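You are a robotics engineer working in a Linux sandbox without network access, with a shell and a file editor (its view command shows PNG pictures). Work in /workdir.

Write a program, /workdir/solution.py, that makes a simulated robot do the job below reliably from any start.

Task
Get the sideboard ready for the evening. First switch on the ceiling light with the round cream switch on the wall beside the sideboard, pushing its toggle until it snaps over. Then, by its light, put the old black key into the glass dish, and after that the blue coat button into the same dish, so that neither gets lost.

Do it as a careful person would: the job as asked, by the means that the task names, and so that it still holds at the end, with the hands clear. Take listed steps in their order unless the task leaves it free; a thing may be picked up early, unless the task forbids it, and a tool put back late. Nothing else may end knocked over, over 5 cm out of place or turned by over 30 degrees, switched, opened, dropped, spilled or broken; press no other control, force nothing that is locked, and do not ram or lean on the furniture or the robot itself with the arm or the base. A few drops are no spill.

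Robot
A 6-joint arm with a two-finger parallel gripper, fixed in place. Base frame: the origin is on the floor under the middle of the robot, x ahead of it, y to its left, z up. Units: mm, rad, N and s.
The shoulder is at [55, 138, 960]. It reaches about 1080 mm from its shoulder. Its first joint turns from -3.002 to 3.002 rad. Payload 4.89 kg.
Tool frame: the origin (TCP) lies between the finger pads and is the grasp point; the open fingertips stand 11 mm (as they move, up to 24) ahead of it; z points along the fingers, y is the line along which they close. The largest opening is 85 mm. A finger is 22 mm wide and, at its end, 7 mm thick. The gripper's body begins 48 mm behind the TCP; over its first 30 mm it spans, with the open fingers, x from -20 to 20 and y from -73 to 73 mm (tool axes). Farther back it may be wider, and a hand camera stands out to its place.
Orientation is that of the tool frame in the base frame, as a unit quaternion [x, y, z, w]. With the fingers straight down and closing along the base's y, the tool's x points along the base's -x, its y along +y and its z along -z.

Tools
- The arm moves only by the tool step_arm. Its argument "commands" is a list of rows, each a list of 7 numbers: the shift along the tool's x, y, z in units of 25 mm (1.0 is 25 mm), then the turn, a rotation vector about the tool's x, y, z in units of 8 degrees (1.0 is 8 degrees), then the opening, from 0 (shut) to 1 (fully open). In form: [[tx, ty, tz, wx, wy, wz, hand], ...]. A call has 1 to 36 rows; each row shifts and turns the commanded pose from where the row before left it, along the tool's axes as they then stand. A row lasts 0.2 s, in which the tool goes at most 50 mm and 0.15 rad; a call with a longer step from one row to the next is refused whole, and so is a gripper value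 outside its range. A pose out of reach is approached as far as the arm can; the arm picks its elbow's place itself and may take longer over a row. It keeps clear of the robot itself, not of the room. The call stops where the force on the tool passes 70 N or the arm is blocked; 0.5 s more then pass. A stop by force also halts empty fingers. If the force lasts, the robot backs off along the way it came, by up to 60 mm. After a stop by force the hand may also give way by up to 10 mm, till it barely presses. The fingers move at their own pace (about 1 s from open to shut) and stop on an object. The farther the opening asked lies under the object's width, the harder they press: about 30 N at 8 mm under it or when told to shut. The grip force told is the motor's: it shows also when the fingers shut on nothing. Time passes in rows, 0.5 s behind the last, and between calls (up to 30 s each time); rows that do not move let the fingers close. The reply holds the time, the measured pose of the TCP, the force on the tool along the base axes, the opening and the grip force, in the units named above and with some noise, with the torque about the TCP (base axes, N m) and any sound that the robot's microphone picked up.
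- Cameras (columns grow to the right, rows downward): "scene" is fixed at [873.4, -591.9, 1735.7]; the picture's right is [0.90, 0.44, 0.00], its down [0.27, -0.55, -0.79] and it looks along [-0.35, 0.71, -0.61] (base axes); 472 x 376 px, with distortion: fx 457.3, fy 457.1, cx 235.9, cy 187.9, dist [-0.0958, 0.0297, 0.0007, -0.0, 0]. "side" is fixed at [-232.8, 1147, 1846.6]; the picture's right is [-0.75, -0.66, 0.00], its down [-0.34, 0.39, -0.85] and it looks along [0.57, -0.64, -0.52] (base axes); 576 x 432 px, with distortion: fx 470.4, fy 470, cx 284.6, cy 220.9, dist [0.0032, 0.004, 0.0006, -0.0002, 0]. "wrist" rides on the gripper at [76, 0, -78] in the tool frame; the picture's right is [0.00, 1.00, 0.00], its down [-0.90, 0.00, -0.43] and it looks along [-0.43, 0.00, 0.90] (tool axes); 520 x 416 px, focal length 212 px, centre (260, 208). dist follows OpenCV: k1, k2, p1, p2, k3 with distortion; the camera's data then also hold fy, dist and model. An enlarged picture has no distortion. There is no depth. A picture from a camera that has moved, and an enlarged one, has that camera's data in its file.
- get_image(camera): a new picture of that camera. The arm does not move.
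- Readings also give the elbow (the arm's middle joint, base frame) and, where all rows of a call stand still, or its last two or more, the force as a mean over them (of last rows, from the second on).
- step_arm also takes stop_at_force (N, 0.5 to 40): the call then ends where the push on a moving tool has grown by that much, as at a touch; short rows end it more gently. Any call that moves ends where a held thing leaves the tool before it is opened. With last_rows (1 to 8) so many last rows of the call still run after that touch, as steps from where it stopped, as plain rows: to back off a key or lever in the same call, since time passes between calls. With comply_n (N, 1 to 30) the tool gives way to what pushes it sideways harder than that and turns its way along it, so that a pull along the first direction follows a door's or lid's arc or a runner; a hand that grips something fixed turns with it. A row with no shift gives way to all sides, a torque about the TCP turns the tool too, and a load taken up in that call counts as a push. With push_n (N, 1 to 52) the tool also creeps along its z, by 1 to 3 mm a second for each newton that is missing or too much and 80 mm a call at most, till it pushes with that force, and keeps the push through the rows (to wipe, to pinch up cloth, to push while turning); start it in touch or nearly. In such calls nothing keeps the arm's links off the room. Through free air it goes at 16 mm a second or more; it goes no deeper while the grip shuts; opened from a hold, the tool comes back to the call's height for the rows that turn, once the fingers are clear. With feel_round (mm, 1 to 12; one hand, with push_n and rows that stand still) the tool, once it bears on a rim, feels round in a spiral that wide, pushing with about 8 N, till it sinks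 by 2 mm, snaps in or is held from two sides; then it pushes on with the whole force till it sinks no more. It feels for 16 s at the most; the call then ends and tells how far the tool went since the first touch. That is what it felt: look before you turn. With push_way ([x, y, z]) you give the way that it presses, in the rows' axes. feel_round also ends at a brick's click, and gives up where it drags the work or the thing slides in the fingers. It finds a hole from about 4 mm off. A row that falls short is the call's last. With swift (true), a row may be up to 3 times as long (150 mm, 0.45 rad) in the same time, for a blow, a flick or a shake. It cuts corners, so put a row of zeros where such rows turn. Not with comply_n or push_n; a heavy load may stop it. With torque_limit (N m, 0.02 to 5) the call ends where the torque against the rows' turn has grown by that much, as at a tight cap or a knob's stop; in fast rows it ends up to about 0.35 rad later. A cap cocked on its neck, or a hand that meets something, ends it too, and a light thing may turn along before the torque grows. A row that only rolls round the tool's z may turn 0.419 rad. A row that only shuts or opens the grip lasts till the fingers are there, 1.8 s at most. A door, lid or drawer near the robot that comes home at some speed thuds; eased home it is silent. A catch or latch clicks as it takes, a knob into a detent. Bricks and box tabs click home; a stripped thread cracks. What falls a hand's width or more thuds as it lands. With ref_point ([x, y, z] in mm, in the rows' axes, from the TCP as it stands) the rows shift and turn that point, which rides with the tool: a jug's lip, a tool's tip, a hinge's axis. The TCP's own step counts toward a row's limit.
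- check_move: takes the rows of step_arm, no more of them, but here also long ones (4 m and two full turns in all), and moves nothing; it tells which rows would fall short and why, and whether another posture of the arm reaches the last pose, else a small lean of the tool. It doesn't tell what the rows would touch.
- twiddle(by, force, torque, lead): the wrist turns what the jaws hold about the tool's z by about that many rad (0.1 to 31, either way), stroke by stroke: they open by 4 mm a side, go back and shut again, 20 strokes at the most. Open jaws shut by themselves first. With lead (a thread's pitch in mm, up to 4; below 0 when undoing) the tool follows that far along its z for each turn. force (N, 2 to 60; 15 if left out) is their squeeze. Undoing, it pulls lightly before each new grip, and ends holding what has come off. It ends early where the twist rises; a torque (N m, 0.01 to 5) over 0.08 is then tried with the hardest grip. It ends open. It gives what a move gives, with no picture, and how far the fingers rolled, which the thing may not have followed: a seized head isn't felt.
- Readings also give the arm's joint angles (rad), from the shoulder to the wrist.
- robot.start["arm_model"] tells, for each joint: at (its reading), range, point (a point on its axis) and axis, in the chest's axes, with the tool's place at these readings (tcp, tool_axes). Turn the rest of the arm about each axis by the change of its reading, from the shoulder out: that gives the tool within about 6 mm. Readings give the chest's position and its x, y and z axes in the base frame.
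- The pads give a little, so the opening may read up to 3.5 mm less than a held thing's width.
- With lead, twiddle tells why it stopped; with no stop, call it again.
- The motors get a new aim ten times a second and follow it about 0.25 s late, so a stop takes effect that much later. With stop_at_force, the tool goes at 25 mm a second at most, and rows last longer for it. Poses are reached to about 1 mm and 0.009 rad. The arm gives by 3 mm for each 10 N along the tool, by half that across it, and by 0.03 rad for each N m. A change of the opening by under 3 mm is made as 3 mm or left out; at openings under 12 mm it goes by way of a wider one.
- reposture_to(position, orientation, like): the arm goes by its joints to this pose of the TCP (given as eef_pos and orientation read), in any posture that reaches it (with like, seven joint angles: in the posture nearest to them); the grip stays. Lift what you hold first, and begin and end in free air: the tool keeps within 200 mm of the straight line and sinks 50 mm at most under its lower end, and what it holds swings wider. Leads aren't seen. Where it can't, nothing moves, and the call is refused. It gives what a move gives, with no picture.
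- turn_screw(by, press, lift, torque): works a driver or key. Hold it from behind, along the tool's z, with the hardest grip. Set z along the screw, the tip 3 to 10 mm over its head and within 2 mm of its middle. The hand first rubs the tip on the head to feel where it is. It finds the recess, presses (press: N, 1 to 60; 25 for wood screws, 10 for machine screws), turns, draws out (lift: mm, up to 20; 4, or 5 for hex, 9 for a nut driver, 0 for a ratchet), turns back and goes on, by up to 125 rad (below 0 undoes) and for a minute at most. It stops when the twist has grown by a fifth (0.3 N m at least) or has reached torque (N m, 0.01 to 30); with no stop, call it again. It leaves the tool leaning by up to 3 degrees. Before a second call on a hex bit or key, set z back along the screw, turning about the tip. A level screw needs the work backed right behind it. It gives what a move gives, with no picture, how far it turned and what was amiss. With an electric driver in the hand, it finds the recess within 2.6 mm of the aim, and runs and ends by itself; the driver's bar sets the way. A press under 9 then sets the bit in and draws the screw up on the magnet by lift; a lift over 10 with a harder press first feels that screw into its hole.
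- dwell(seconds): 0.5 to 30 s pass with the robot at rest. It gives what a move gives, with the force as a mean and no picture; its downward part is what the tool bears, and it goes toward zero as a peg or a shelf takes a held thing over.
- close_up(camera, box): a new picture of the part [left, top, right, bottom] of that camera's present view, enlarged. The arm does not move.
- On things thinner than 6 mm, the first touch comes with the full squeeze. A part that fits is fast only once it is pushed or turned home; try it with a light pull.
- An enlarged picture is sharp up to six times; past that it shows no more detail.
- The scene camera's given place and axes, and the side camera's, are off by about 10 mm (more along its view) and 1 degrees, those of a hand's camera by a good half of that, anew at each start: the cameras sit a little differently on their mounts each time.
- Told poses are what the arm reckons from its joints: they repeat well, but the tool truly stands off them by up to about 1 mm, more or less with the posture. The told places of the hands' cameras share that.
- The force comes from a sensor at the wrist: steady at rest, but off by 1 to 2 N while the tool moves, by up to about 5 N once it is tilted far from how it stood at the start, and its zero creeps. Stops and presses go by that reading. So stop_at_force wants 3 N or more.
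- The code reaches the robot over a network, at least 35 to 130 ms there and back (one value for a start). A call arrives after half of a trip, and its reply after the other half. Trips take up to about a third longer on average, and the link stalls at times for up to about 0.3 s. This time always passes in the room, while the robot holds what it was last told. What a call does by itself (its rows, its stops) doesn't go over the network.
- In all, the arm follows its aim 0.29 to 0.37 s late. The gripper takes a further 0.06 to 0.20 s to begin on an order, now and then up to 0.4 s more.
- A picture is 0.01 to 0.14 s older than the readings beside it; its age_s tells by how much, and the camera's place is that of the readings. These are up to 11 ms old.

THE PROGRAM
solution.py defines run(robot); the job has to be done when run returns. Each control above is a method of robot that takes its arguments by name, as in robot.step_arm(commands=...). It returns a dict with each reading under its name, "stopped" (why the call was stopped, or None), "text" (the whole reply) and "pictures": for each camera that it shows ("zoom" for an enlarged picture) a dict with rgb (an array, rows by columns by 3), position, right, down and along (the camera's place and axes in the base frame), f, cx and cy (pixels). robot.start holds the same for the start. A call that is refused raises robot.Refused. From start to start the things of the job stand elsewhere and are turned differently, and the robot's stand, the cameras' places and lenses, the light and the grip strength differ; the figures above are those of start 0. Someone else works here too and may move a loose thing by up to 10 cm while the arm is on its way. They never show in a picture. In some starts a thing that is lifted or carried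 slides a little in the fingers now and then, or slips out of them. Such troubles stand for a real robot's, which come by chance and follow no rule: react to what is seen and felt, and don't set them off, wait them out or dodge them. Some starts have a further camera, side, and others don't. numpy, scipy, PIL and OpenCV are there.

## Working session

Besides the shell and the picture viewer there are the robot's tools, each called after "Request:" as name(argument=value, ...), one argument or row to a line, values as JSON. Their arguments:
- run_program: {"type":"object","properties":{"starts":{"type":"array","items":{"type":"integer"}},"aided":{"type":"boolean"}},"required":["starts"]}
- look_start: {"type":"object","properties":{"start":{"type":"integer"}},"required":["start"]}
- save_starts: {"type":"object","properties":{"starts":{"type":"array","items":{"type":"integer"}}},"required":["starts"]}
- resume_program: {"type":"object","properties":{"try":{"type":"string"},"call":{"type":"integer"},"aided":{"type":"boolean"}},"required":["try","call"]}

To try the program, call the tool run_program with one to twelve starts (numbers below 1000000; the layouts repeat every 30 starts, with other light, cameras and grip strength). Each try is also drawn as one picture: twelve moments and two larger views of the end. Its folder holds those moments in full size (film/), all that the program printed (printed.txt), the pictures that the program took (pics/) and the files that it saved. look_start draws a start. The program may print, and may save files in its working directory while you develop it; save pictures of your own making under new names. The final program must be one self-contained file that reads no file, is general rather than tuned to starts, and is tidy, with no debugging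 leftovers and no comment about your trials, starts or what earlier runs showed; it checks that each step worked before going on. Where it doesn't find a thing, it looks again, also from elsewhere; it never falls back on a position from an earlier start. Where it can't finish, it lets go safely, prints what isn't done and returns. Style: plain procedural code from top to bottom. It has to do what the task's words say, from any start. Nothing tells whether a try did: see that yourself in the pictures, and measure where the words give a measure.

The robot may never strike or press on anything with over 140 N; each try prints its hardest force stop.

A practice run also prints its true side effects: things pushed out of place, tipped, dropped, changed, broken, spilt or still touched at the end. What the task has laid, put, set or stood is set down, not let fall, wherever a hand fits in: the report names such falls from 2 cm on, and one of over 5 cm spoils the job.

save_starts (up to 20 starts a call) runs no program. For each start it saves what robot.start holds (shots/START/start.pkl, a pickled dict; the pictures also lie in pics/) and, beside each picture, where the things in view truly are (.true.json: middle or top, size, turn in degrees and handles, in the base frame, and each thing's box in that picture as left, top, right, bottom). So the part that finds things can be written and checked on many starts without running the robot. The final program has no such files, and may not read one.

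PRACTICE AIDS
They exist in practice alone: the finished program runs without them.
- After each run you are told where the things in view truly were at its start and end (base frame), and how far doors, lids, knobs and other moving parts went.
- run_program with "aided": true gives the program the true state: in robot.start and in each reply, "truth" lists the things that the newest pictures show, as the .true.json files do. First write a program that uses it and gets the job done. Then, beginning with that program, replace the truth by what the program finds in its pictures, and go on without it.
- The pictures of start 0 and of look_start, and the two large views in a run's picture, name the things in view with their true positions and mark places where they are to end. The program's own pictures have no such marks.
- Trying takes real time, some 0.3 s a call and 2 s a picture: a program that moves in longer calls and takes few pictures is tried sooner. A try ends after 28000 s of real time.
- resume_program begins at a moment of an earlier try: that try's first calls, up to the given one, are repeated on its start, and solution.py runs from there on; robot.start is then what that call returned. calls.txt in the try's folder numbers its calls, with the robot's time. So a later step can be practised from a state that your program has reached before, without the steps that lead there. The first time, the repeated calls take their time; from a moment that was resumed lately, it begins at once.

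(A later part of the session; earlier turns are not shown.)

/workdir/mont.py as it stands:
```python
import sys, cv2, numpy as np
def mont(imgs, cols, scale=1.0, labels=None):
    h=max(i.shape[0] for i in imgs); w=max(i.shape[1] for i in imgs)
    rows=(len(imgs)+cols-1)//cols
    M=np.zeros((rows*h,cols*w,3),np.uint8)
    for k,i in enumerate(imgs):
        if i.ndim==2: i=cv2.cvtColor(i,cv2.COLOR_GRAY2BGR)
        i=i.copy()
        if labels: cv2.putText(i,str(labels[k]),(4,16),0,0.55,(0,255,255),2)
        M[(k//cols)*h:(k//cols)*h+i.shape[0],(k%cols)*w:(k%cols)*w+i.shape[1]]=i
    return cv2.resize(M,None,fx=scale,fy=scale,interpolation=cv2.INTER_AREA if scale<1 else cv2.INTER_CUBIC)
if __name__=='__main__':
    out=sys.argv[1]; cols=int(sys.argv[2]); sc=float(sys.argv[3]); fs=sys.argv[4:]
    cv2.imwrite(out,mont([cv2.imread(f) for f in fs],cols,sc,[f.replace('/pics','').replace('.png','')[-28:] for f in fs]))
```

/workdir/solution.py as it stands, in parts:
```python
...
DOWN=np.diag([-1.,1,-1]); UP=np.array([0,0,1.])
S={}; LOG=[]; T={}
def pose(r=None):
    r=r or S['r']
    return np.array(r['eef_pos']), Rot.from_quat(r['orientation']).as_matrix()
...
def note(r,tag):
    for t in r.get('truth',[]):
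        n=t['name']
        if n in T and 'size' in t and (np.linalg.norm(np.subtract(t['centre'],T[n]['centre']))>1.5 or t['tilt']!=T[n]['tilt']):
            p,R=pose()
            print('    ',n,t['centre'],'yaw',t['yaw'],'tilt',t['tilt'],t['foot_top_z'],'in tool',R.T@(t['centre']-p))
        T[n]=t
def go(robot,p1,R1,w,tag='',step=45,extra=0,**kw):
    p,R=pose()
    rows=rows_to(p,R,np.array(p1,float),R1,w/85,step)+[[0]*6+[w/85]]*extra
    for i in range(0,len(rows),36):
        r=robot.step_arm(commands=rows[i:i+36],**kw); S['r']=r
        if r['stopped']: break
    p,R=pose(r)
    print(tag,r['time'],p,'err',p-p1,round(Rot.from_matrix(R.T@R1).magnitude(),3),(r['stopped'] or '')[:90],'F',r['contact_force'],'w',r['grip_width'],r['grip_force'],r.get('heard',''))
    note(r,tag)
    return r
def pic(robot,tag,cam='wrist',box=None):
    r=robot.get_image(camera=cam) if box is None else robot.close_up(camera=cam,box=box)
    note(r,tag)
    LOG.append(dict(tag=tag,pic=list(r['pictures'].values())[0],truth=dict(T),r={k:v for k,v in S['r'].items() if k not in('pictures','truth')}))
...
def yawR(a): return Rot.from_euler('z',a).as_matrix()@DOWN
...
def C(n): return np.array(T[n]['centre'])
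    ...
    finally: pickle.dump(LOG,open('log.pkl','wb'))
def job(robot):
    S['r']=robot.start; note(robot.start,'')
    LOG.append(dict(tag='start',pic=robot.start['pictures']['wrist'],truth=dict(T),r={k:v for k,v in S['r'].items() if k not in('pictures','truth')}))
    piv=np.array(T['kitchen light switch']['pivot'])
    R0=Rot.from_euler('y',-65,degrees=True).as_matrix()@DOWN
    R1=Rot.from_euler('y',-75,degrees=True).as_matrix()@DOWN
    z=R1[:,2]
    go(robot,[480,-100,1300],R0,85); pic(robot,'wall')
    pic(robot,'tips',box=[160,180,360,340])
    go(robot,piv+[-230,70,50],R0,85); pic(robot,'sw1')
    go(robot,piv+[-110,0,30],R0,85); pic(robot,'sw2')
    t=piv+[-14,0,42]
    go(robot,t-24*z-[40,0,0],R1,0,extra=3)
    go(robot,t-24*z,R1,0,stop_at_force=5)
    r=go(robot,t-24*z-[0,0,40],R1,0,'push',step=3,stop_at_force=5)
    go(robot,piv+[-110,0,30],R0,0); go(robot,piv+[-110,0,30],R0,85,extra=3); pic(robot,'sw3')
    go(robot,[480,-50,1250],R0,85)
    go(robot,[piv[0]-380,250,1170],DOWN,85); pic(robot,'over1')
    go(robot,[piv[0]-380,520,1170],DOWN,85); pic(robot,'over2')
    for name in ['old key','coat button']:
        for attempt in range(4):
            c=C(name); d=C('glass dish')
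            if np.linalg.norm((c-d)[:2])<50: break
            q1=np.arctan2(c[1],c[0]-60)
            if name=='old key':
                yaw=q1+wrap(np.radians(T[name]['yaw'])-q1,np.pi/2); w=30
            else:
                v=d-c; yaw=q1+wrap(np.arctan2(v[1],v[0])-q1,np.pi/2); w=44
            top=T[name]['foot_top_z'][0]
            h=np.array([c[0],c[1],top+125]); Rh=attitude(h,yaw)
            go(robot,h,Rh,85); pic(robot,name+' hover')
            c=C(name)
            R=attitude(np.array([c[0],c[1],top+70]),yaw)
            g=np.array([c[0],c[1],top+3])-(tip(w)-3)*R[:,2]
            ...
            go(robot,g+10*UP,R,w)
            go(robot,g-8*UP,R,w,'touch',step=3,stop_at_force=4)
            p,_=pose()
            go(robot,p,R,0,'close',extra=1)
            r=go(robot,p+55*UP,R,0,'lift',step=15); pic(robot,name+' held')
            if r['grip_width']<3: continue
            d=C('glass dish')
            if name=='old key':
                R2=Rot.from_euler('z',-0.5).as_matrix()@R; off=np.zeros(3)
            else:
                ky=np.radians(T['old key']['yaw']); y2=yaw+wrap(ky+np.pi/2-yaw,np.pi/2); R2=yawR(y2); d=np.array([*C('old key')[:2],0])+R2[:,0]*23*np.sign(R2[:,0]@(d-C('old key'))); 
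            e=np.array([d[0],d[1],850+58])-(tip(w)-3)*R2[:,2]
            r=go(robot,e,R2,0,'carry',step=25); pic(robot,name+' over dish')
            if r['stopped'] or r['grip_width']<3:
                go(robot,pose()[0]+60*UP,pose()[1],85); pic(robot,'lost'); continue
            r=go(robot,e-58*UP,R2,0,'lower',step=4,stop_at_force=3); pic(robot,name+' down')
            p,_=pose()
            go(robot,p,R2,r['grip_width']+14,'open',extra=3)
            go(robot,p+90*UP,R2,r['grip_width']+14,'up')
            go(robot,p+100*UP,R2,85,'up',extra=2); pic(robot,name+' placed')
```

View /workdir/v/a.png

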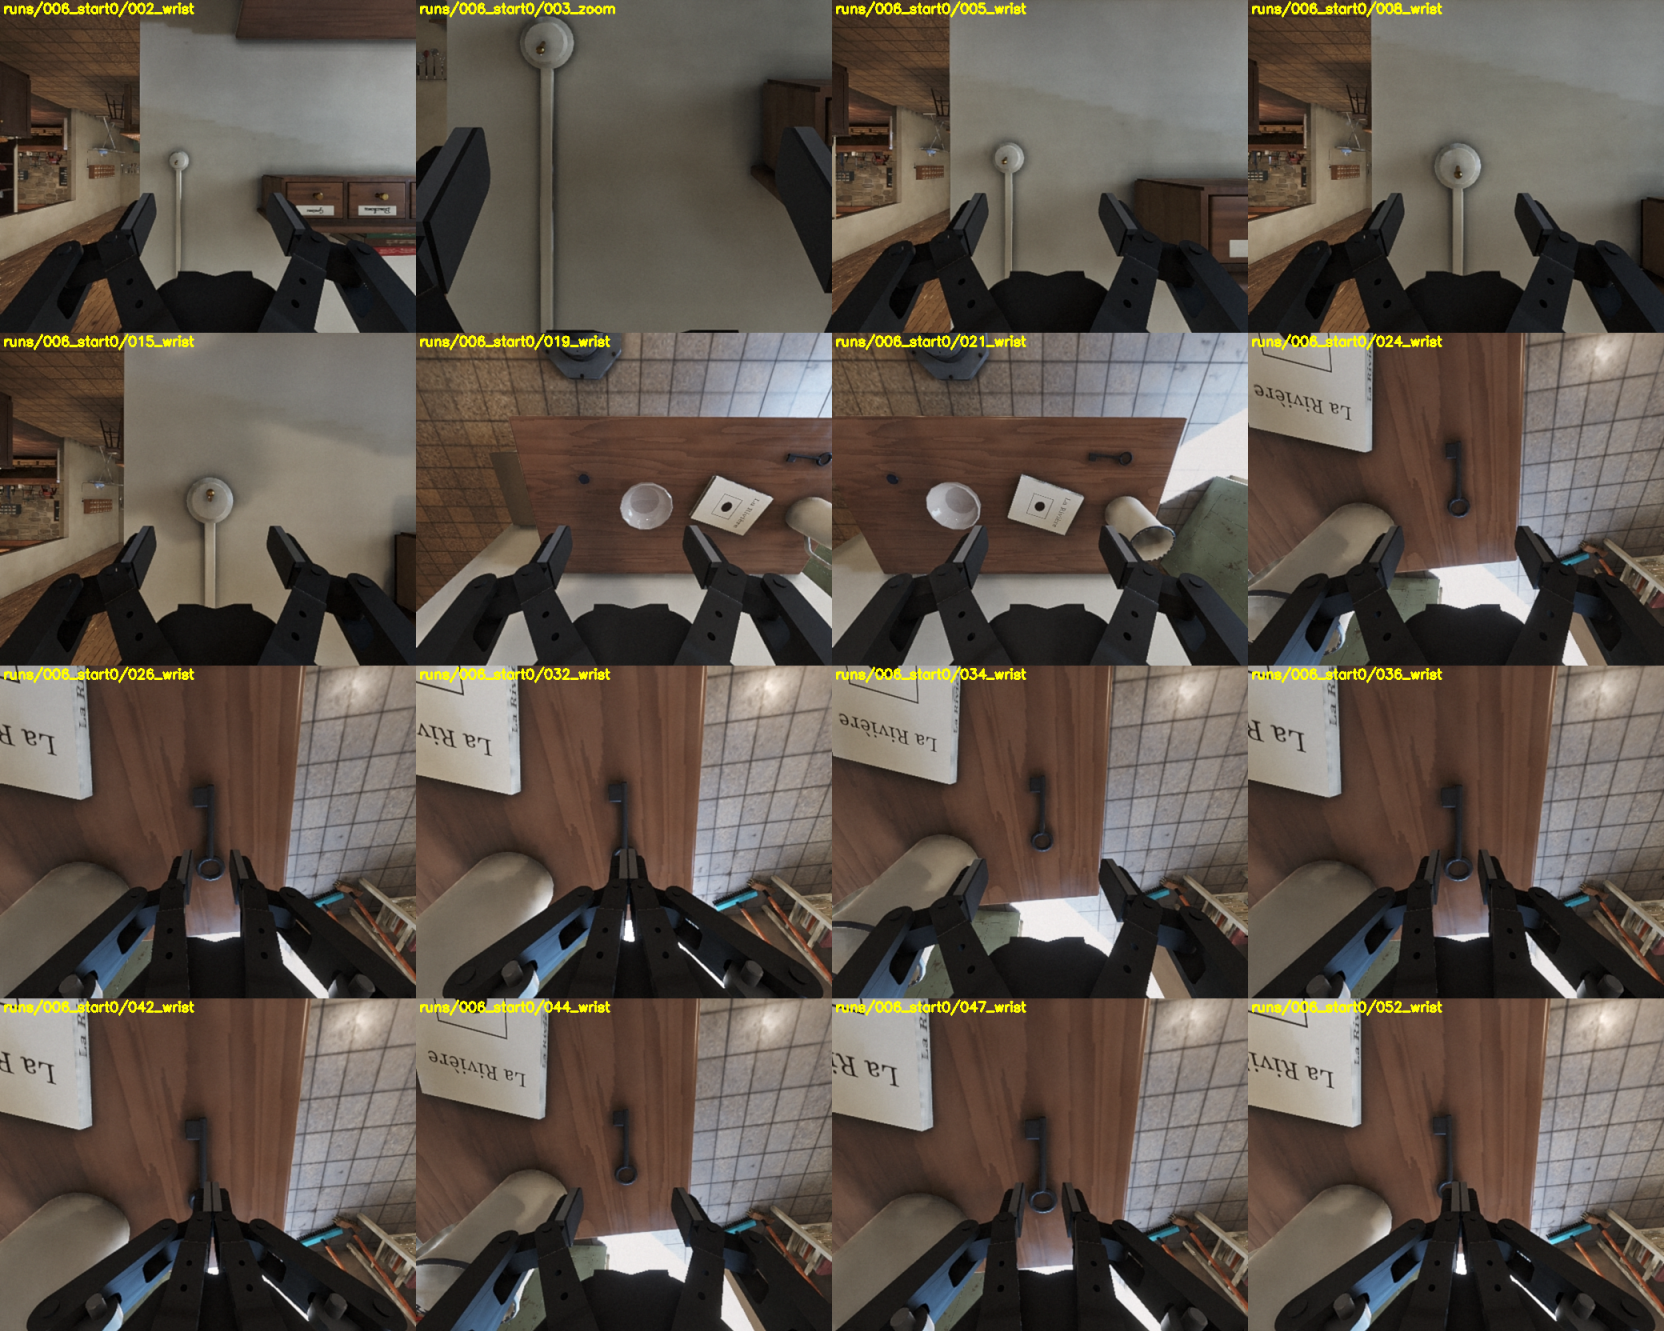

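```bash
cd /workdir; grep -v -e book -e jug runs/006_start26/printed.txt | sed -n 12,45p | cut -c1-200 | sed 's/the force on the tool changed by as much as was asked; the commanded pos/FORCE/'; python3 - <<'E'
s=open('solution.py').read()
s=s.replace("        n=t['name']\n","        n=t['name']\n        if t['centre'][2]>1300: continue\n")
open('aided_full.py','w').write(s)
lib=s[:s.index('def job(')]
open('explib.txt','w').write(lib)
open('solution.py','w').write(lib+'''def job(robot):
    S['r']=robot.start; note(robot.start,'')
    go(robot,[480,500,1150],DOWN,85)
    for along in (0,-12,12,24):
        c=C('old key'); yaw=np.radians(T['old key']['yaw']+180); R=yawR(yaw); c=c+along*R[:,0]
        go(robot,[c[0],c[1],920],R,55,extra=2)
        go(robot,[c[0],c[1],885],R,55)
        go(robot,[c[0],c[1],860],R,55,'touch',step=3,stop_at_force=4)
        pic(robot,'down'); pic(robot,'downz',box=[160,160,360,320])
        p,_=pose()
        go(robot,p+UP*1,R,0,'close %d'%along,extra=1)
        pic(robot,'downz',box=[160,160,360,320])
        go(robot,p+UP*20,R,0,'lift',step=5)
        go(robot,p+UP*2,R,0,'down',step=5)
        go(robot,p+UP*2,R,55,'open',extra=3)
        go(robot,p+UP*40,R,55,'up')
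''')
E
```

```text
lean (-22, -6)
 26.7 [445.5 871.8 976.1] err [ 0.5 -0.2  1.1] 0.009  F [-0.3, -1.4, -0.3] w 85.1 0.2 
lean (-16, -6)
 28.2 [439.9 869.3 912.4] err [ 0.1  0.4 -0.3] 0.006  F [-0.3, -1.0, 0.1] w 30.4 0.1 
 29.1 [439.5 869.  882.5] err [-0.3  0.1 -0.2] 0.007  F [-0.6, -0.8, -0.4] w 30.4 0.1 
     old key [445.0, 874.0, 854.0] yaw -171.0 tilt 0 [850.0, 859.0] in tool [ 2.   0.9 29.4]
touch 30.3 [439.5 869.  882.2] err [-0.3  0.1 17.5] 0.007 stopped in row 3: FORCE F [-0.2, -1.1, 0.9] w 30.4 0.3 
close 31.3 [440.1 869.4 884.3] err [0.6 0.4 2.1] 0.004  F [-0.3, -1.5, 3.2] w 0.0 17.8 
     old key [444.0, 888.0, 854.0] yaw -173.0 tilt 0 [850.0, 859.0] in tool [ 1.7 14.3 32.7]
lift 32.3 [439.9 869.2 915.9] err [  0.4   0.2 -21.3] 0.004 stopped in row 3: the held thing left the tool; the commanded pose is now the measured one F [-0.3, -0.8, -0.1] w 0.0 22.6 
lean (-24, -10)
 33.5 [444.2 888.  974.5] err [ 0.2  0.  -0.5] 0.004  F [-0.4, -1.4, -0.3] w 54.8 0.0 
lean (-18, -10)
 35.0 [438.2 883.8 912.9] err [0.1 0.1 0.6] 0.004  F [-0.3, -1.0, -0.3] w 29.7 0.0 
 35.9 [438.3 883.6 882. ] err [ 0.2 -0.1 -0.3] 0.003  F [-0.2, -1.1, -0.6] w 29.7 0.0 
     old key [444.0, 892.0, 854.0] yaw -174.0 tilt 0 [850.0, 859.0] in tool [ 2.5  2.6 29.6]
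touch 37.1 [438.3 883.6 881. ] err [ 0.2 -0.1 16.7] 0.004 stopped in row 3: FORCE F [-0.2, -1.2, 0.7] w 29.7 0.6 
close 38.1 [438.2 883.8 883.8] err [-0.1  0.2  2.8] 0.007  F [-1.3, -2.9, 5.2] w 0.0 17.8 
     old key [443.0, 904.0, 854.0] yaw -176.0 tilt 0 [850.0, 859.0] in tool [ 2.6 13.9 33.4]
lift 39.1 [438.4 883.9 914.5] err [  0.1   0.3 -21.5] 0.006 stopped in row 3: the held thing left the tool; the commanded pose is now the measured one F [-0.1, -1.3, -0.5] w 0.0 23.3 
lean (-22, -16)
 40.4 [442.7 904.  975.5] err [-0.3  0.   0.5] 0.001  F [-0.6, -1.2, -0.6] w 69.5 0.0 
lean (-24, -12)
 41.9 [435.7 899.4 911.3] err [ 0.7  0.1 -0.1] 0.002  F [-0.1, -1.5, -0.3] w 29.9 0.1 
 42.8 [434.1 899.  881.5] err [-0.9 -0.3  0.1] 0.002  F [0.0, -1.6, -0.5] w 29.9 0.0 
     old key [443.0, 908.0, 854.0] yaw -177.0 tilt 0 [850.0, 859.0] in tool [ 2.8  2.2 30.1]
touch 44.0 [434.5 898.9 880.6] err [-0.5 -0.4 17.2] 0.004 stopped in row 3: FORCE F [0.1, -1.4, 0.1] w 29.9 0.4 
close 45.0 [434.6 899.2 883.8] err [0.1 0.3 3.2] 0.002  F [-0.5, -2.1, 4.8] w 0.0 18.3 
     old key [444.0, 921.0, 854.0] yaw -179.0 tilt 0 [850.0, 859.0] in tool [ 2.9 14.2 35.2]
lift 46.0 [435.  898.6 912.9] err [  0.5  -0.3 -22.7] 0.006 stopped in row 3: the held thing left the tool; the commanded pose is now the measured one F [-0.4, -1.3, -0.5] w 0.0 21.5 
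lean (-26, -20)
 47.5 [443.8 920.8 975.5] err [-0.2 -0.2  0.5] 0.002  F [-0.5, -1.7, -0.8] w 85.1 0.1 
lean (-24, -18)
 49.0 [435.5 914.7 910.3] err [-0.4  0.  -0.5] 0.003  F [0.1, -1.6, -0.3] w 30.4 0.0 
```

Request:
run_program(
  starts=[0],
  aided=true,
)

```text
start 0: the program ran to its end; ended at 53 s after 45 calls; force stops 0; side effects: none; picture: runs/007_start0/film.png
truly, at the start (base frame, mm): kitchen light switch middle [884.0, -200.0, 1257.0], turned to 0.0 degrees (shut 0.0, open 48.0); old key middle [521.0, 690.0, 854.0], turned -97.0 degrees; glass dish middle [642.0, 303.0, 870.0], turned -77.0 degrees; coat button middle [580.0, 145.0, 852.0], turned 131.0 degrees
truly, at the end (base frame, mm): kitchen light switch middle [884.0, -200.0, 1257.0], turned to 0.0 degrees (shut 0.0, open 48.0); old key middle [497.0, 621.0, 854.0], turned -96.0 degrees; glass dish middle [642.0, 303.0, 870.0], turned -77.0 degrees; coat button middle [580.0, 145.0, 852.0], turned 131.0 degrees; book middle [655.0, 532.0, 858.0], turned -20.0 degrees; left sideboard drawer middle [628.0, 608.0, 721.0], slid to 0.0 (shut 0.0, open 274.0); enamel jug middle [700.0, 750.0, 920.0], turned -180.0 degrees; right sideboard drawer middle [629.0, 232.0, 721.0], slid to 0.0 (shut 0.0, open 274.0)
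truly, parts that move: kitchen light switch turns from 0 (shut) to 48 (open) degrees: 0 at the start, 0 to 0 on the way, 0 at the end; Timbres drawer slides from 0 (shut) to 107 (open) mm: 0 at the start, 0 to 0 on the way, 0 at the end; Boutons drawer slides from 0 (shut) to 107 (open) mm: 0 at the start, 0 to 0 on the way, 0 at the end; Bouchons drawer slides from 0 (shut) to 107 (open) mm: 0 at the start, 0 to 0 on the way, 0 at the end; left sideboard drawer slides from 0 (shut) to 274 (open) mm: 0 at the start, 0 to 0 on the way, 0 at the end; right sideboard drawer slides from 0 (shut) to 274 (open) mm: 0 at the start, 0 to 0 on the way, 0 at the end
.  887.5] err [ 0.5  0.  -2.1] 0.006  F [-0.7, 0.7, -0.3] w 31.9 30.2 
     old key [498.0, 620.0, 869.0] yaw -97.0 tilt 0 [864.0, 873.0] in tool [13.1  0.4 18.5]
down 26.0 [499.4 632.8 873. ] err [ 0.1 -0.2  1.4] 0.003  F [-1.0, -0.2, 3.6] w 31.9 29.8 
     old key [498.0, 620.0, 854.0] yaw -96.0 tilt 0 [850.0, 859.0] in tool [12.9  0.1 19. ]
open 27.5 [499.  633.3 869.8] err [-0.3  0.3 -1.8] 0.003  F [-0.1, 0.2, 0.0] w 54.8 0.0 
up 28.4 [498.6 633.  908.9] err [-0.7  0.  -0.7] 0.006  F [-0.3, 0.2, 0.3] w 54.8 0.2 
 29.8 [498.  608.  920.6] err [ 1.3 -0.1  0.6] 0.006  F [-0.2, 0.6, -0.1] w 54.8 0.0 
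 30.7 [496.6 608.3 885.1] err [-0.1  0.2  0.1] 0.002  F [-0.2, -0.1, -0.2] w 54.8 0.0 
touch 32.9 [496.3 608.4 869.7] err [-0.4  0.3  9.7] 0.003 stopped in row 8: the force on the tool changed by as much as was asked; the commanded pos F [0.3, 0.6, 0.9] w 54.8 0.1 
close 12 34.8 [496.4 608.4 873.2] err [0.1 0.  2.5] 0.006  F [-1.4, -0.4, 5.7] w 31.9 29.6 
lift 36.4 [496.5 608.1 886.9] err [ 0.2 -0.3 -2.8] 0.004  F [-0.3, 0.2, -0.4] w 31.9 30.3 
     old key [497.0, 620.0, 868.0] yaw -96.0 tilt 0 [864.0, 873.0] in tool [-11.9   0.7  18.9]
down 38.0 [496.  609.  873.3] err [-0.3  0.6  1.6] 0.004  F [-0.5, -0.2, 2.7] w 31.9 29.8 
     old key [497.0, 621.0, 854.0] yaw -96.0 tilt 0 [850.0, 859.0] in tool [-12.    0.2  19.3]
open 39.5 [496.4 608.1 870.2] err [ 0.1 -0.3 -1.5] 0.006  F [-0.5, 0.4, 0.3] w 54.8 0.0 
up 40.4 [496.  608.8 910.2] err [-0.3  0.4  0.5] 0.003  F [-0.1, 0.2, -0.5] w 54.8 0.1 
 41.8 [495.  596.7 919.2] err [ 0.5 -0.4 -0.8] 0.006  F [-0.1, 0.6, -0.3] w 54.8 0.1 
 42.7 [493.9 597.2 885.3] err [-0.6  0.1  0.3] 0.003  F [-0.3, 0.5, 0.1] w 54.8 0.1 
touch 44.9 [495.1 597.7 869.7] err [0.6 0.6 9.7] 0.003 stopped in row 8: the force on the tool changed by as much as was asked; the commanded pos F [-0.1, 0.1, 1.0] w 54.8 0.1 
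close 24 46.9 [494.2 597.2 873.3] err [-0.9 -0.5  2.6] 0.004  F [-1.6, 2.1, 4.5] w 31.9 29.4 
lift 48.5 [495.7 598.1 886.8] err [ 0.6  0.4 -2.9] 0.006  F [0.1, 0.5, -1.1] w 31.9 29.1 
     old key [498.0, 621.0, 868.0] yaw -96.0 tilt 0 [864.0, 873.0] in tool [-23.    0.2  18.8]
down 50.0 [495.2 597.8 873.1] err [0.1 0.1 1.4] 0.003  F [0.6, 0.2, 2.2] w 31.9 29.4 
     old key [497.0, 621.0, 855.0] yaw -96.0 tilt 0 [850.0, 859.0] in tool [-23.3   0.6  18.1]
open 51.5 [495.1 597.6 870.7] err [ 0.  -0.1 -1. ] 0.009  F [-0.1, 0.3, 0.4] w 54.8 0.0 
up 52.5 [494.8 597.3 909.6] err [-0.3 -0.4 -0.1] 0.006  F [-0.3, -0.1, 0.0] w 54.8 0.1
```

```bash
cd /workdir; head -24 runs/007_start0/printed.txt | cut -c1-200 | sed 's/the force on the tool changed by as much as was asked; the commanded pos/FORCE/';  python3 mont.py v/a.png 3 1 $(ls runs/007_start0/pics/*.png | grep -v 000_ | head -6)
```

```text
 2.9 [ 479.7  500.6 1149.9] err [-0.3  0.6 -0.1] 0.003  F [0.1, -0.1, -0.3] w 85.1 0.1 
 6.2 [521.2 690.3 920.2] err [0.2 0.3 0.2] 0.003  F [0.0, -0.1, 0.1] w 55.2 0.0 
     old key [498.0, 621.0, 854.0] yaw -96.0 tilt 0 [850.0, 859.0] in tool [71.6 14.8 66.2]
 7.1 [521.3 690.6 885.2] err [0.3 0.6 0.2] 0.002  F [-0.1, 0.6, -0.4] w 55.2 0.0 
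touch 9.3 [521.5 689.4 869.7] err [ 0.5 -0.6  9.7] 0.003 stopped in row 8: FORCE F [-0.4, 0.0, 1.1] w 55.2 0.1 
close 0 11.3 [520.7 689.5 873.5] err [-0.8  0.1  2.8] 0.007  F [-1.3, -0.6, 7.1] w 0.0 24.0 
lift 12.9 [521.4 689.5 887.2] err [-0.1  0.1 -2.5] 0.003  F [-0.5, 0.3, -0.3] w 0.0 23.5 
down 14.4 [521.7 689.1 873.4] err [ 0.2 -0.3  1.7] 0.003  F [-0.8, -0.4, 4.1] w 0.0 24.2 
open 16.0 [522.3 689.4 869.8] err [ 0.8  0.  -1.9] 0.008  F [0.5, -0.2, 1.3] w 55.7 0.0 
up 16.9 [520.6 689.7 909.4] err [-0.9  0.3 -0.3] 0.007  F [0.1, 0.0, -0.1] w 55.7 0.1 
 18.4 [499.4 633.2 920.3] err [0.1 0.3 0.3] 0.008  F [-0.1, 0.6, 0.0] w 55.7 0.1 
 19.4 [499.7 633.2 884.9] err [ 0.4  0.3 -0.1] 0.008  F [-0.1, 0.0, 0.3] w 55.7 0.1 
touch 21.5 [499.3 633.  869.6] err [0.  0.1 9.6] 0.004 stopped in row 8: FORCE F [-0.2, 0.3, 1.1] w 55.7 0.5 
close -12 22.8 [499.2 632.8 873.1] err [-0.1 -0.2  2.5] 0.004  F [-1.5, 1.2, 4.4] w 31.9 30.5 
lift 24.4 [499.8 633.  887.5] err [ 0.5  0.  -2.1] 0.006  F [-0.7, 0.7, -0.3] w 31.9 30.2 
     old key [498.0, 620.0, 869.0] yaw -97.0 tilt 0 [864.0, 873.0] in tool [13.1  0.4 18.5]
down 26.0 [499.4 632.8 873. ] err [ 0.1 -0.2  1.4] 0.003  F [-1.0, -0.2, 3.6] w 31.9 29.8 
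     old key [498.0, 620.0, 854.0] yaw -96.0 tilt 0 [850.0, 859.0] in tool [12.9  0.1 19. ]
open 27.5 [499.  633.3 869.8] err [-0.3  0.3 -1.8] 0.003  F [-0.1, 0.2, 0.0] w 54.8 0.0 
up 28.4 [498.6 633.  908.9] err [-0.7  0.  -0.7] 0.006  F [-0.3, 0.2, 0.3] w 54.8 0.2 
 29.8 [498.  608.  920.6] err [ 1.3 -0.1  0.6] 0.006  F [-0.2, 0.6, -0.1] w 54.8 0.0 
 30.7 [496.6 608.3 885.1] err [-0.1  0.2  0.1] 0.002  F [-0.2, -0.1, -0.2] w 54.8 0.0 
touch 32.9 [496.3 608.4 869.7] err [-0.4  0.3  9.7] 0.003 stopped in row 8: FORCE F [0.3, 0.6, 0.9] w 54.8 0.1 
close 12 34.8 [496.4 608.4 873.2] err [0.1 0.  2.5] 0.006  F [-1.4, -0.4, 5.7] w 31.9 29.6 
```

View /workdir/v/a.png

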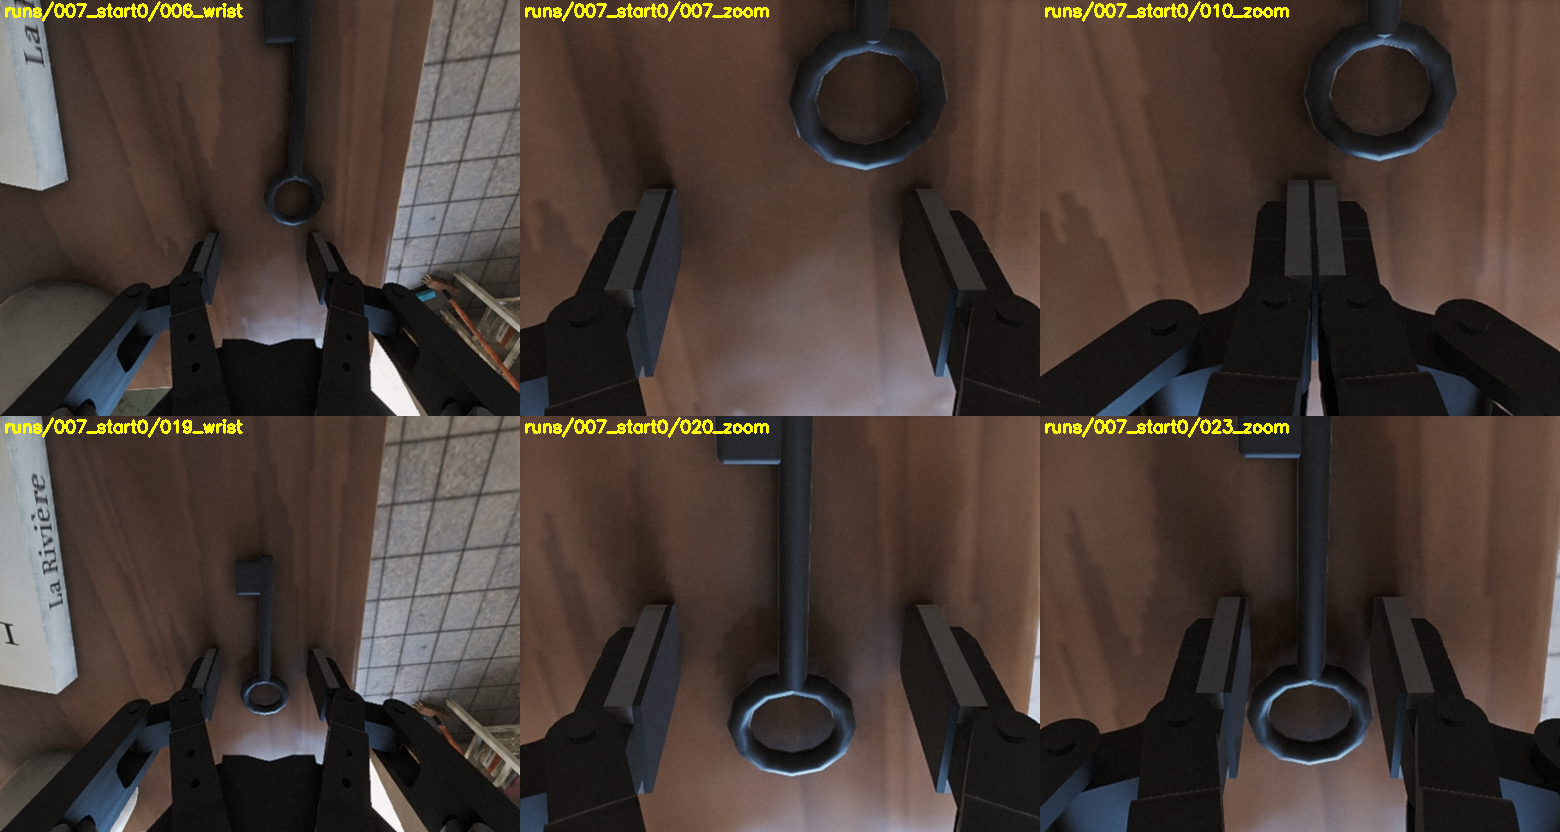

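```bash
cd /workdir; python3 - <<'E'
s=open('aided_full.py').read()
s=s.replace("np.pi/2); w=30","np.pi/2); w=48")
s=s.replace("R2=Rot.from_euler('z',-0.5).as_matrix()@R; off=np.zeros(3)","""yw=np.arctan2(-R[1,0],-R[0,0]); al=np.arcsin(R[2,0]); R2=yawR(yw-0.4)@Rot.from_euler('y',al).as_matrix()
                if abs(R2[2,0]-R[2,0])>0.01: R2=yawR(yw-0.4)@Rot.from_euler('y',-al).as_matrix()""")
s=s.replace("R2[:,0]*23*np.sign(R2[:,0]@(d-C('old key')))","R2[:,0]*32*np.sign(R2[:,0]@(d-C('old key'))+1e-6)")
s=s.replace("        for attempt in range(4):\n","        if name=='coat button' and np.linalg.norm((C('old key')-C('glass dish'))[:2])>50: return\n        for attempt in range(4):\n")
s=s.replace("(r['stopped'] or '')[:90]","(r['stopped'] or '')[11:45]")
s=s.replace("r['grip_width']+14","r['grip_width']+10")
open('aided_full.py','w').write(s); open('solution.py','w').write(s)
E
```

```text
(no output)
```

Request:
run_program(
  starts=[0,26],
  aided=true,
)

```text
start 0: the program ran to its end; ended at 66 s after 52 calls; force stops 0; side effects: none; picture: runs/008_start0/film.png
truly, at the start (base frame, mm): kitchen light switch middle [884.0, -200.0, 1257.0], turned to 0.0 degrees (shut 0.0, open 48.0); old key middle [521.0, 690.0, 854.0], turned -97.0 degrees; glass dish middle [642.0, 303.0, 870.0], turned -77.0 degrees; coat button middle [580.0, 145.0, 852.0], turned 131.0 degrees
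truly, at the end (base frame, mm): kitchen light switch middle [884.0, -200.0, 1243.0], turned to 48.0 degrees (shut 0.0, open 48.0); old key middle [641.0, 303.0, 877.0], turned -120.0 degrees; glass dish middle [640.0, 304.0, 870.0], turned -77.0 degrees; coat button middle [617.0, 316.0, 857.0], turned -147.0 degrees; book middle [655.0, 532.0, 858.0], turned -20.0 degrees; right sideboard drawer middle [629.0, 232.0, 721.0], slid to 0.0 (shut 0.0, open 274.0); left sideboard drawer middle [628.0, 608.0, 721.0], slid to 0.0 (shut 0.0, open 274.0); Bouchons drawer middle [820.0, 305.0, 1341.0], slid to 0.0 (shut 0.0, open 107.0); Timbres drawer middle [820.0, 455.0, 1341.0], slid to 0.0 (shut 0.0, open 107.0); Graines drawer middle [820.0, 155.0, 1341.0], slid to 0.0 (shut 0.0, open 107.0); enamel jug middle [700.0, 750.0, 920.0], turned -180.0 degrees
truly, parts that move: kitchen light switch turns from 0 (shut) to 48 (open) degrees: 0 at the start, 0 to 48 on the way, 48 at the end; Graines drawer slides from 0 (shut) to 107 (open) mm: 0 at the start, 0 to 0 on the way, 0 at the end; Bouchons drawer slides from 0 (shut) to 107 (open) mm: 0 at the start, 0 to 0 on the way, 0 at the end; Timbres drawer slides from 0 (shut) to 107 (open) mm: 0 at the start, 0 to 0 on the way, 0 at the end; Boutons drawer slides from 0 (shut) to 107 (open) mm: 0 at the start, 0 to 0 on the way, 0 at the end; left sideboard drawer slides from 0 (shut) to 274 (open) mm: 0 at the start, 0 to 0 on the way, 0 at the end; right sideboard drawer slides from 0 (shut) to 274 (open) mm: 0 at the start, 0 to 0 on the way, 0 at the end
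  2. ] 0.004  F [-1.7, 0.4, 4.9] w 31.9 29.5 
lift 35.5 [521.1 690.2 924.1] err [ 0.  -0.2 -1.9] 0.006  F [0.1, 0.4, -0.8] w 31.9 30.0 
     old key [521.0, 689.0, 905.0] yaw -97.0 tilt 0 [901.0, 910.0] in tool [ 1.2 -0.1 19.1]
carry 39.7 [642.3 302.4 928. ] err [ 0.3 -0.6  1.6] 0.002  F [-0.5, 0.8, 0.0] w 31.9 30.3 
     old key [642.0, 302.0, 909.0] yaw -120.0 tilt 0 [904.0, 914.0] in tool [ 0.5  0.1 19. ]
lower 42.5 [642.8 303.  895.5] err [ 0.8  0.  27.1] 0.002 row 10: the force on the tool chan F [-0.1, 0.0, 1.4] w 31.9 30.7 
     old key [642.0, 302.0, 877.0] yaw -120.0 tilt 0 [872.0, 882.0] in tool [ 1.2  0.2 18.5]
open 44.1 [642.8 303.  895.5] err [0. 0. 0.] 0.002  F [-0.1, 0.2, 0.5] w 42.0 0.0 
up 45.2 [642.6 303.  985.4] err [-0.2  0.  -0.1] 0.003  F [-0.1, 0.2, 0.0] w 42.0 0.0 
up 46.6 [642.9 303.  995.8] err [0.1 0.  0.3] 0.012  F [0.0, 0.1, -0.1] w 85.1 0.1 
 48.2 [580.5 143.6 973.8] err [ 0.5 -1.4 -1.2] 0.008  F [-0.2, 0.8, -0.2] w 85.1 0.0 
 49.8 [580.  146.  912.2] err [0.  1.  0.2] 0.005  F [-0.2, 0.6, 0.4] w 44.0 0.2 
 50.9 [579.8 144.8 882. ] err [-0.2 -0.2 -0. ] 0.009  F [-0.5, 0.2, 0.1] w 44.0 0.1 
touch 52.6 [580.  144.6 871.8] err [ 0.  -0.4  7.8] 0.002 row 6: the force on the tool chang F [-0.2, 0.3, 1.0] w 44.0 0.4 
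close 53.8 [579.8 145.2 873.5] err [-0.2  0.6  1.7] 0.002  F [-2.4, 0.0, 6.4] w 26.8 29.8 
lift 55.3 [579.6 144.3 925. ] err [-0.4 -0.3 -1.8] 0.002  F [-0.2, 0.3, -0.5] w 26.8 30.3 
     coat button [580.0, 144.0, 904.0] yaw 131.0 tilt 0 [901.0, 906.0] in tool [ 0.1 -0.4 21. ]
carry 58.3 [614.8 318.8 927. ] err [ 0.5  0.8 -0. ] 0.007  F [-0.2, -0.1, 0.2] w 26.8 29.8 
     coat button [615.0, 319.0, 906.0] yaw -147.0 tilt 0 [903.0, 908.0] in tool [ 0.1 -0.1 21. ]
lower 61.6 [615.1 317.1 885.7] err [ 0.8 -0.9 16.7] 0.007 row 13: the force on the tool chan F [0.8, 0.3, 0.2] w 26.8 29.7 
     old key [642.0, 302.0, 877.0] yaw -120.0 tilt 1 [872.0, 882.0] in tool [30.9 -0.2  8.6]
     coat button [615.0, 317.0, 865.0] yaw -147.0 tilt 0 [862.0, 867.0] in tool [ 0.   0.1 20.7]
open 63.2 [614.3 317.6 886.3] err [-0.8  0.5  0.6] 0.008  F [-0.1, 0.3, 0.8] w 36.3 0.2 
     glass dish [640.0, 304.0, 870.0] yaw -77.0 tilt 0 [850.0, 891.0] in tool [29.  -1.3 16.4]
     coat button [617.0, 316.0, 857.0] yaw -147.0 tilt 0 [855.0, 860.0] in tool [ 3.  -0.1 29.3]
up 64.3 [614.6 316.6 975.7] err [-0.5 -0.5  0. ] 0.008  F [-0.4, -0.2, -0.8] w 36.3 0.0 
up 65.7 [614.6 317.4 985.3] err [-0.5  0.3 -0.4] 0.004  F [-0.2, 0.0, -0.1] w 84.7 0.1

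start 26: the program ran to its end; ended at 70 s after 57 calls; force stops 0; side effects: none; picture: runs/008_start26/film.png
truly, at the start (base frame, mm): kitchen light switch middle [834.0, -100.0, 1257.0], turned to 0.0 degrees (shut 0.0, open 48.0); old key middle [445.0, 872.0, 854.0], turned -170.0 degrees; glass dish middle [580.0, 415.0, 870.0], turned 85.0 degrees; coat button middle [636.0, 258.0, 852.0], turned -130.0 degrees; Graines drawer middle [770.0, 255.0, 1341.0], slid to 0.0 (shut 0.0, open 107.0)
truly, at the end (base frame, mm): kitchen light switch middle [834.0, -100.0, 1243.0], turned to 48.0 degrees (shut 0.0, open 48.0); old key middle [580.0, 414.0, 877.0], turned 166.0 degrees; glass dish middle [580.0, 414.0, 870.0], turned 85.0 degrees; coat button middle [574.0, 389.0, 857.0], turned -134.0 degrees; right sideboard drawer middle [579.0, 332.0, 721.0], slid to 0.0 (shut 0.0, open 274.0); book middle [605.0, 622.0, 858.0], turned -20.0 degrees; Bouchons drawer middle [770.0, 405.0, 1341.0], slid to 0.0 (shut 0.0, open 107.0); left sideboard drawer middle [579.0, 708.0, 721.0], slid to 0.0 (shut 0.0, open 274.0); Graines drawer middle [770.0, 255.0, 1341.0], slid to 0.0 (shut 0.0, open 107.0); Timbres drawer middle [770.0, 555.0, 1341.0], slid to 0.0 (shut 0.0, open 107.0)
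truly, parts that move: kitchen light switch turns from 0 (shut) to 48 (open) degrees: 0 at the start, 0 to 48 on the way, 48 at the end; Graines drawer slides from 0 (shut) to 107 (open) mm: 0 at the start, 0 to 0 on the way, 0 at the end; Bouchons drawer slides from 0 (shut) to 107 (open) mm: 0 at the start, 0 to 0 on the way, 0 at the end; Timbres drawer slides from 0 (shut) to 107 (open) mm: 0 at the start, 0 to 0 on the way, 0 at the end; Boutons drawer slides from 0 (shut) to 107 (open) mm: 0 at the start, 0 to 0 on the way, 0 at the end; left sideboard drawer slides from 0 (shut) to 274 (open) mm: 0 at the start, 0 to 0 on the way, 0 at the end; right sideboard drawer slides from 0 (shut) to 274 (open) mm: 0 at the start, 0 to 0 on the way, 0 at the end
w -170.0 tilt 0 [902.0, 911.0] in tool [ 0.5  0.2 23.4]
carry 38.3 [573.5 415.3 928.4] err [-1.6 -0.9  2.7] 0.008  F [0.2, -1.0, -0.3] w 31.9 27.8 
     old key [579.0, 414.0, 904.0] yaw 166.0 tilt 2 [897.0, 910.0] in tool [ 1.2  0.2 25. ]
lower 40.7 [573.7 416.3 902.2] err [-1.4  0.1 34.5] 0.005 row 9: the force on the tool chang F [0.2, -1.2, -0.4] w 31.9 27.9 
     old key [580.0, 415.0, 877.0] yaw 166.0 tilt 1 [872.0, 883.0] in tool [ 0.9  0.3 26. ]
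open 42.2 [573.8 416.2 902. ] err [ 0.1 -0.1 -0.2] 0.005  F [-0.1, -1.3, 0.2] w 42.0 0.0 
up 43.5 [574.1 416.1 992. ] err [ 0.4 -0.2 -0.2] 0.005  F [0.2, -1.2, -0.1] w 42.0 0.0 
up 44.7 [ 573.7  417.  1002.3] err [0.  0.7 0.1] 0.009  F [0.1, -1.5, -0.1] w 84.7 0.1 
 48.6 [637.4 258.2 975.2] err [1.4 0.2 0.2] 0.01  F [0.2, 0.4, -0.1] w 84.7 0.1 
 50.3 [635.4 257.5 911.6] err [-0.6 -0.5 -0.4] 0.007  F [0.1, -0.1, 0.1] w 44.0 0.0 
     coat button [581.0, 201.0, 852.0] yaw -123.0 tilt 0 [850.0, 855.0] in tool [34.4 70.4 59.7]
 52.0 [636.1 257.9 975.2] err [ 0.1 -0.1  0.2] 0.005  F [-0.3, 0.1, -0.3] w 85.1 0.0 
 53.3 [581.  201.3 974.7] err [ 0.   0.3 -0.3] 0.005  F [-0.3, 0.2, 0.0] w 85.1 0.1 
 54.8 [580.7 201.1 912.4] err [-0.3  0.1  0.4] 0.006  F [-0.1, 0.1, -0.1] w 44.0 0.0 
 55.6 [581.1 201.  881.9] err [ 0.1  0.  -0.1] 0.005  F [0.0, 0.2, 0.3] w 44.0 0.1 
touch 57.3 [581.4 201.3 871.9] err [0.4 0.3 7.9] 0.006 row 5: the force on the tool chang F [-0.3, -0.1, 0.8] w 44.0 0.0 
close 59.0 [581.  201.1 873.6] err [-0.4 -0.2  1.7] 0.006  F [-1.2, 0.0, 5.0] w 27.5 27.6 
lift 60.4 [581.7 201.3 924.7] err [ 0.3  0.  -2.2] 0.006  F [-0.4, 0.1, -0.5] w 27.3 27.7 
     coat button [582.0, 201.0, 904.0] yaw -123.0 tilt 0 [901.0, 906.0] in tool [ 0.4 -0.2 20.7]
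carry 62.7 [572.6 384.  926.2] err [ 0.3  0.  -0.8] 0.006  F [-0.5, -0.1, 0.2] w 27.3 28.3 
     coat button [573.0, 384.0, 905.0] yaw -137.0 tilt 1 [902.0, 907.0] in tool [-0.2 -0.5 21.2]
lower 65.8 [572.7 384.  887. ] err [ 0.4  0.  18. ] 0.004 row 12: the force on the tool chan F [-0.2, 1.0, 0.4] w 27.3 27.8 
     coat button [573.0, 384.0, 866.0] yaw -137.0 tilt 0 [864.0, 869.0] in tool [-0.1 -0.3 21. ]
open 67.2 [572.6 383.9 887.5] err [-0.1 -0.1  0.5] 0.008  F [0.2, 1.0, 1.4] w 37.2 0.0 
     coat button [574.0, 389.0, 857.0] yaw -134.0 tilt 0 [855.0, 860.0] in tool [-5.2  0.  30.5]
up 68.3 [572.5 383.8 977.1] err [-0.2 -0.2  0.1] 0.003  F [-0.7, 0.0, -0.3] w 37.2 0.1 
up 69.5 [572.5 383.7 986.5] err [-0.2 -0.3 -0.5] 0.003  F [-0.2, 0.6, 0.0] w 85.1 0.1
```

```bash
cd /workdir; python3 mont.py v/a.png 4 0.9 $(ls runs/008_start26/pics/*.png | grep -v 000_ | tail -16)
```

```text
(no output)
```

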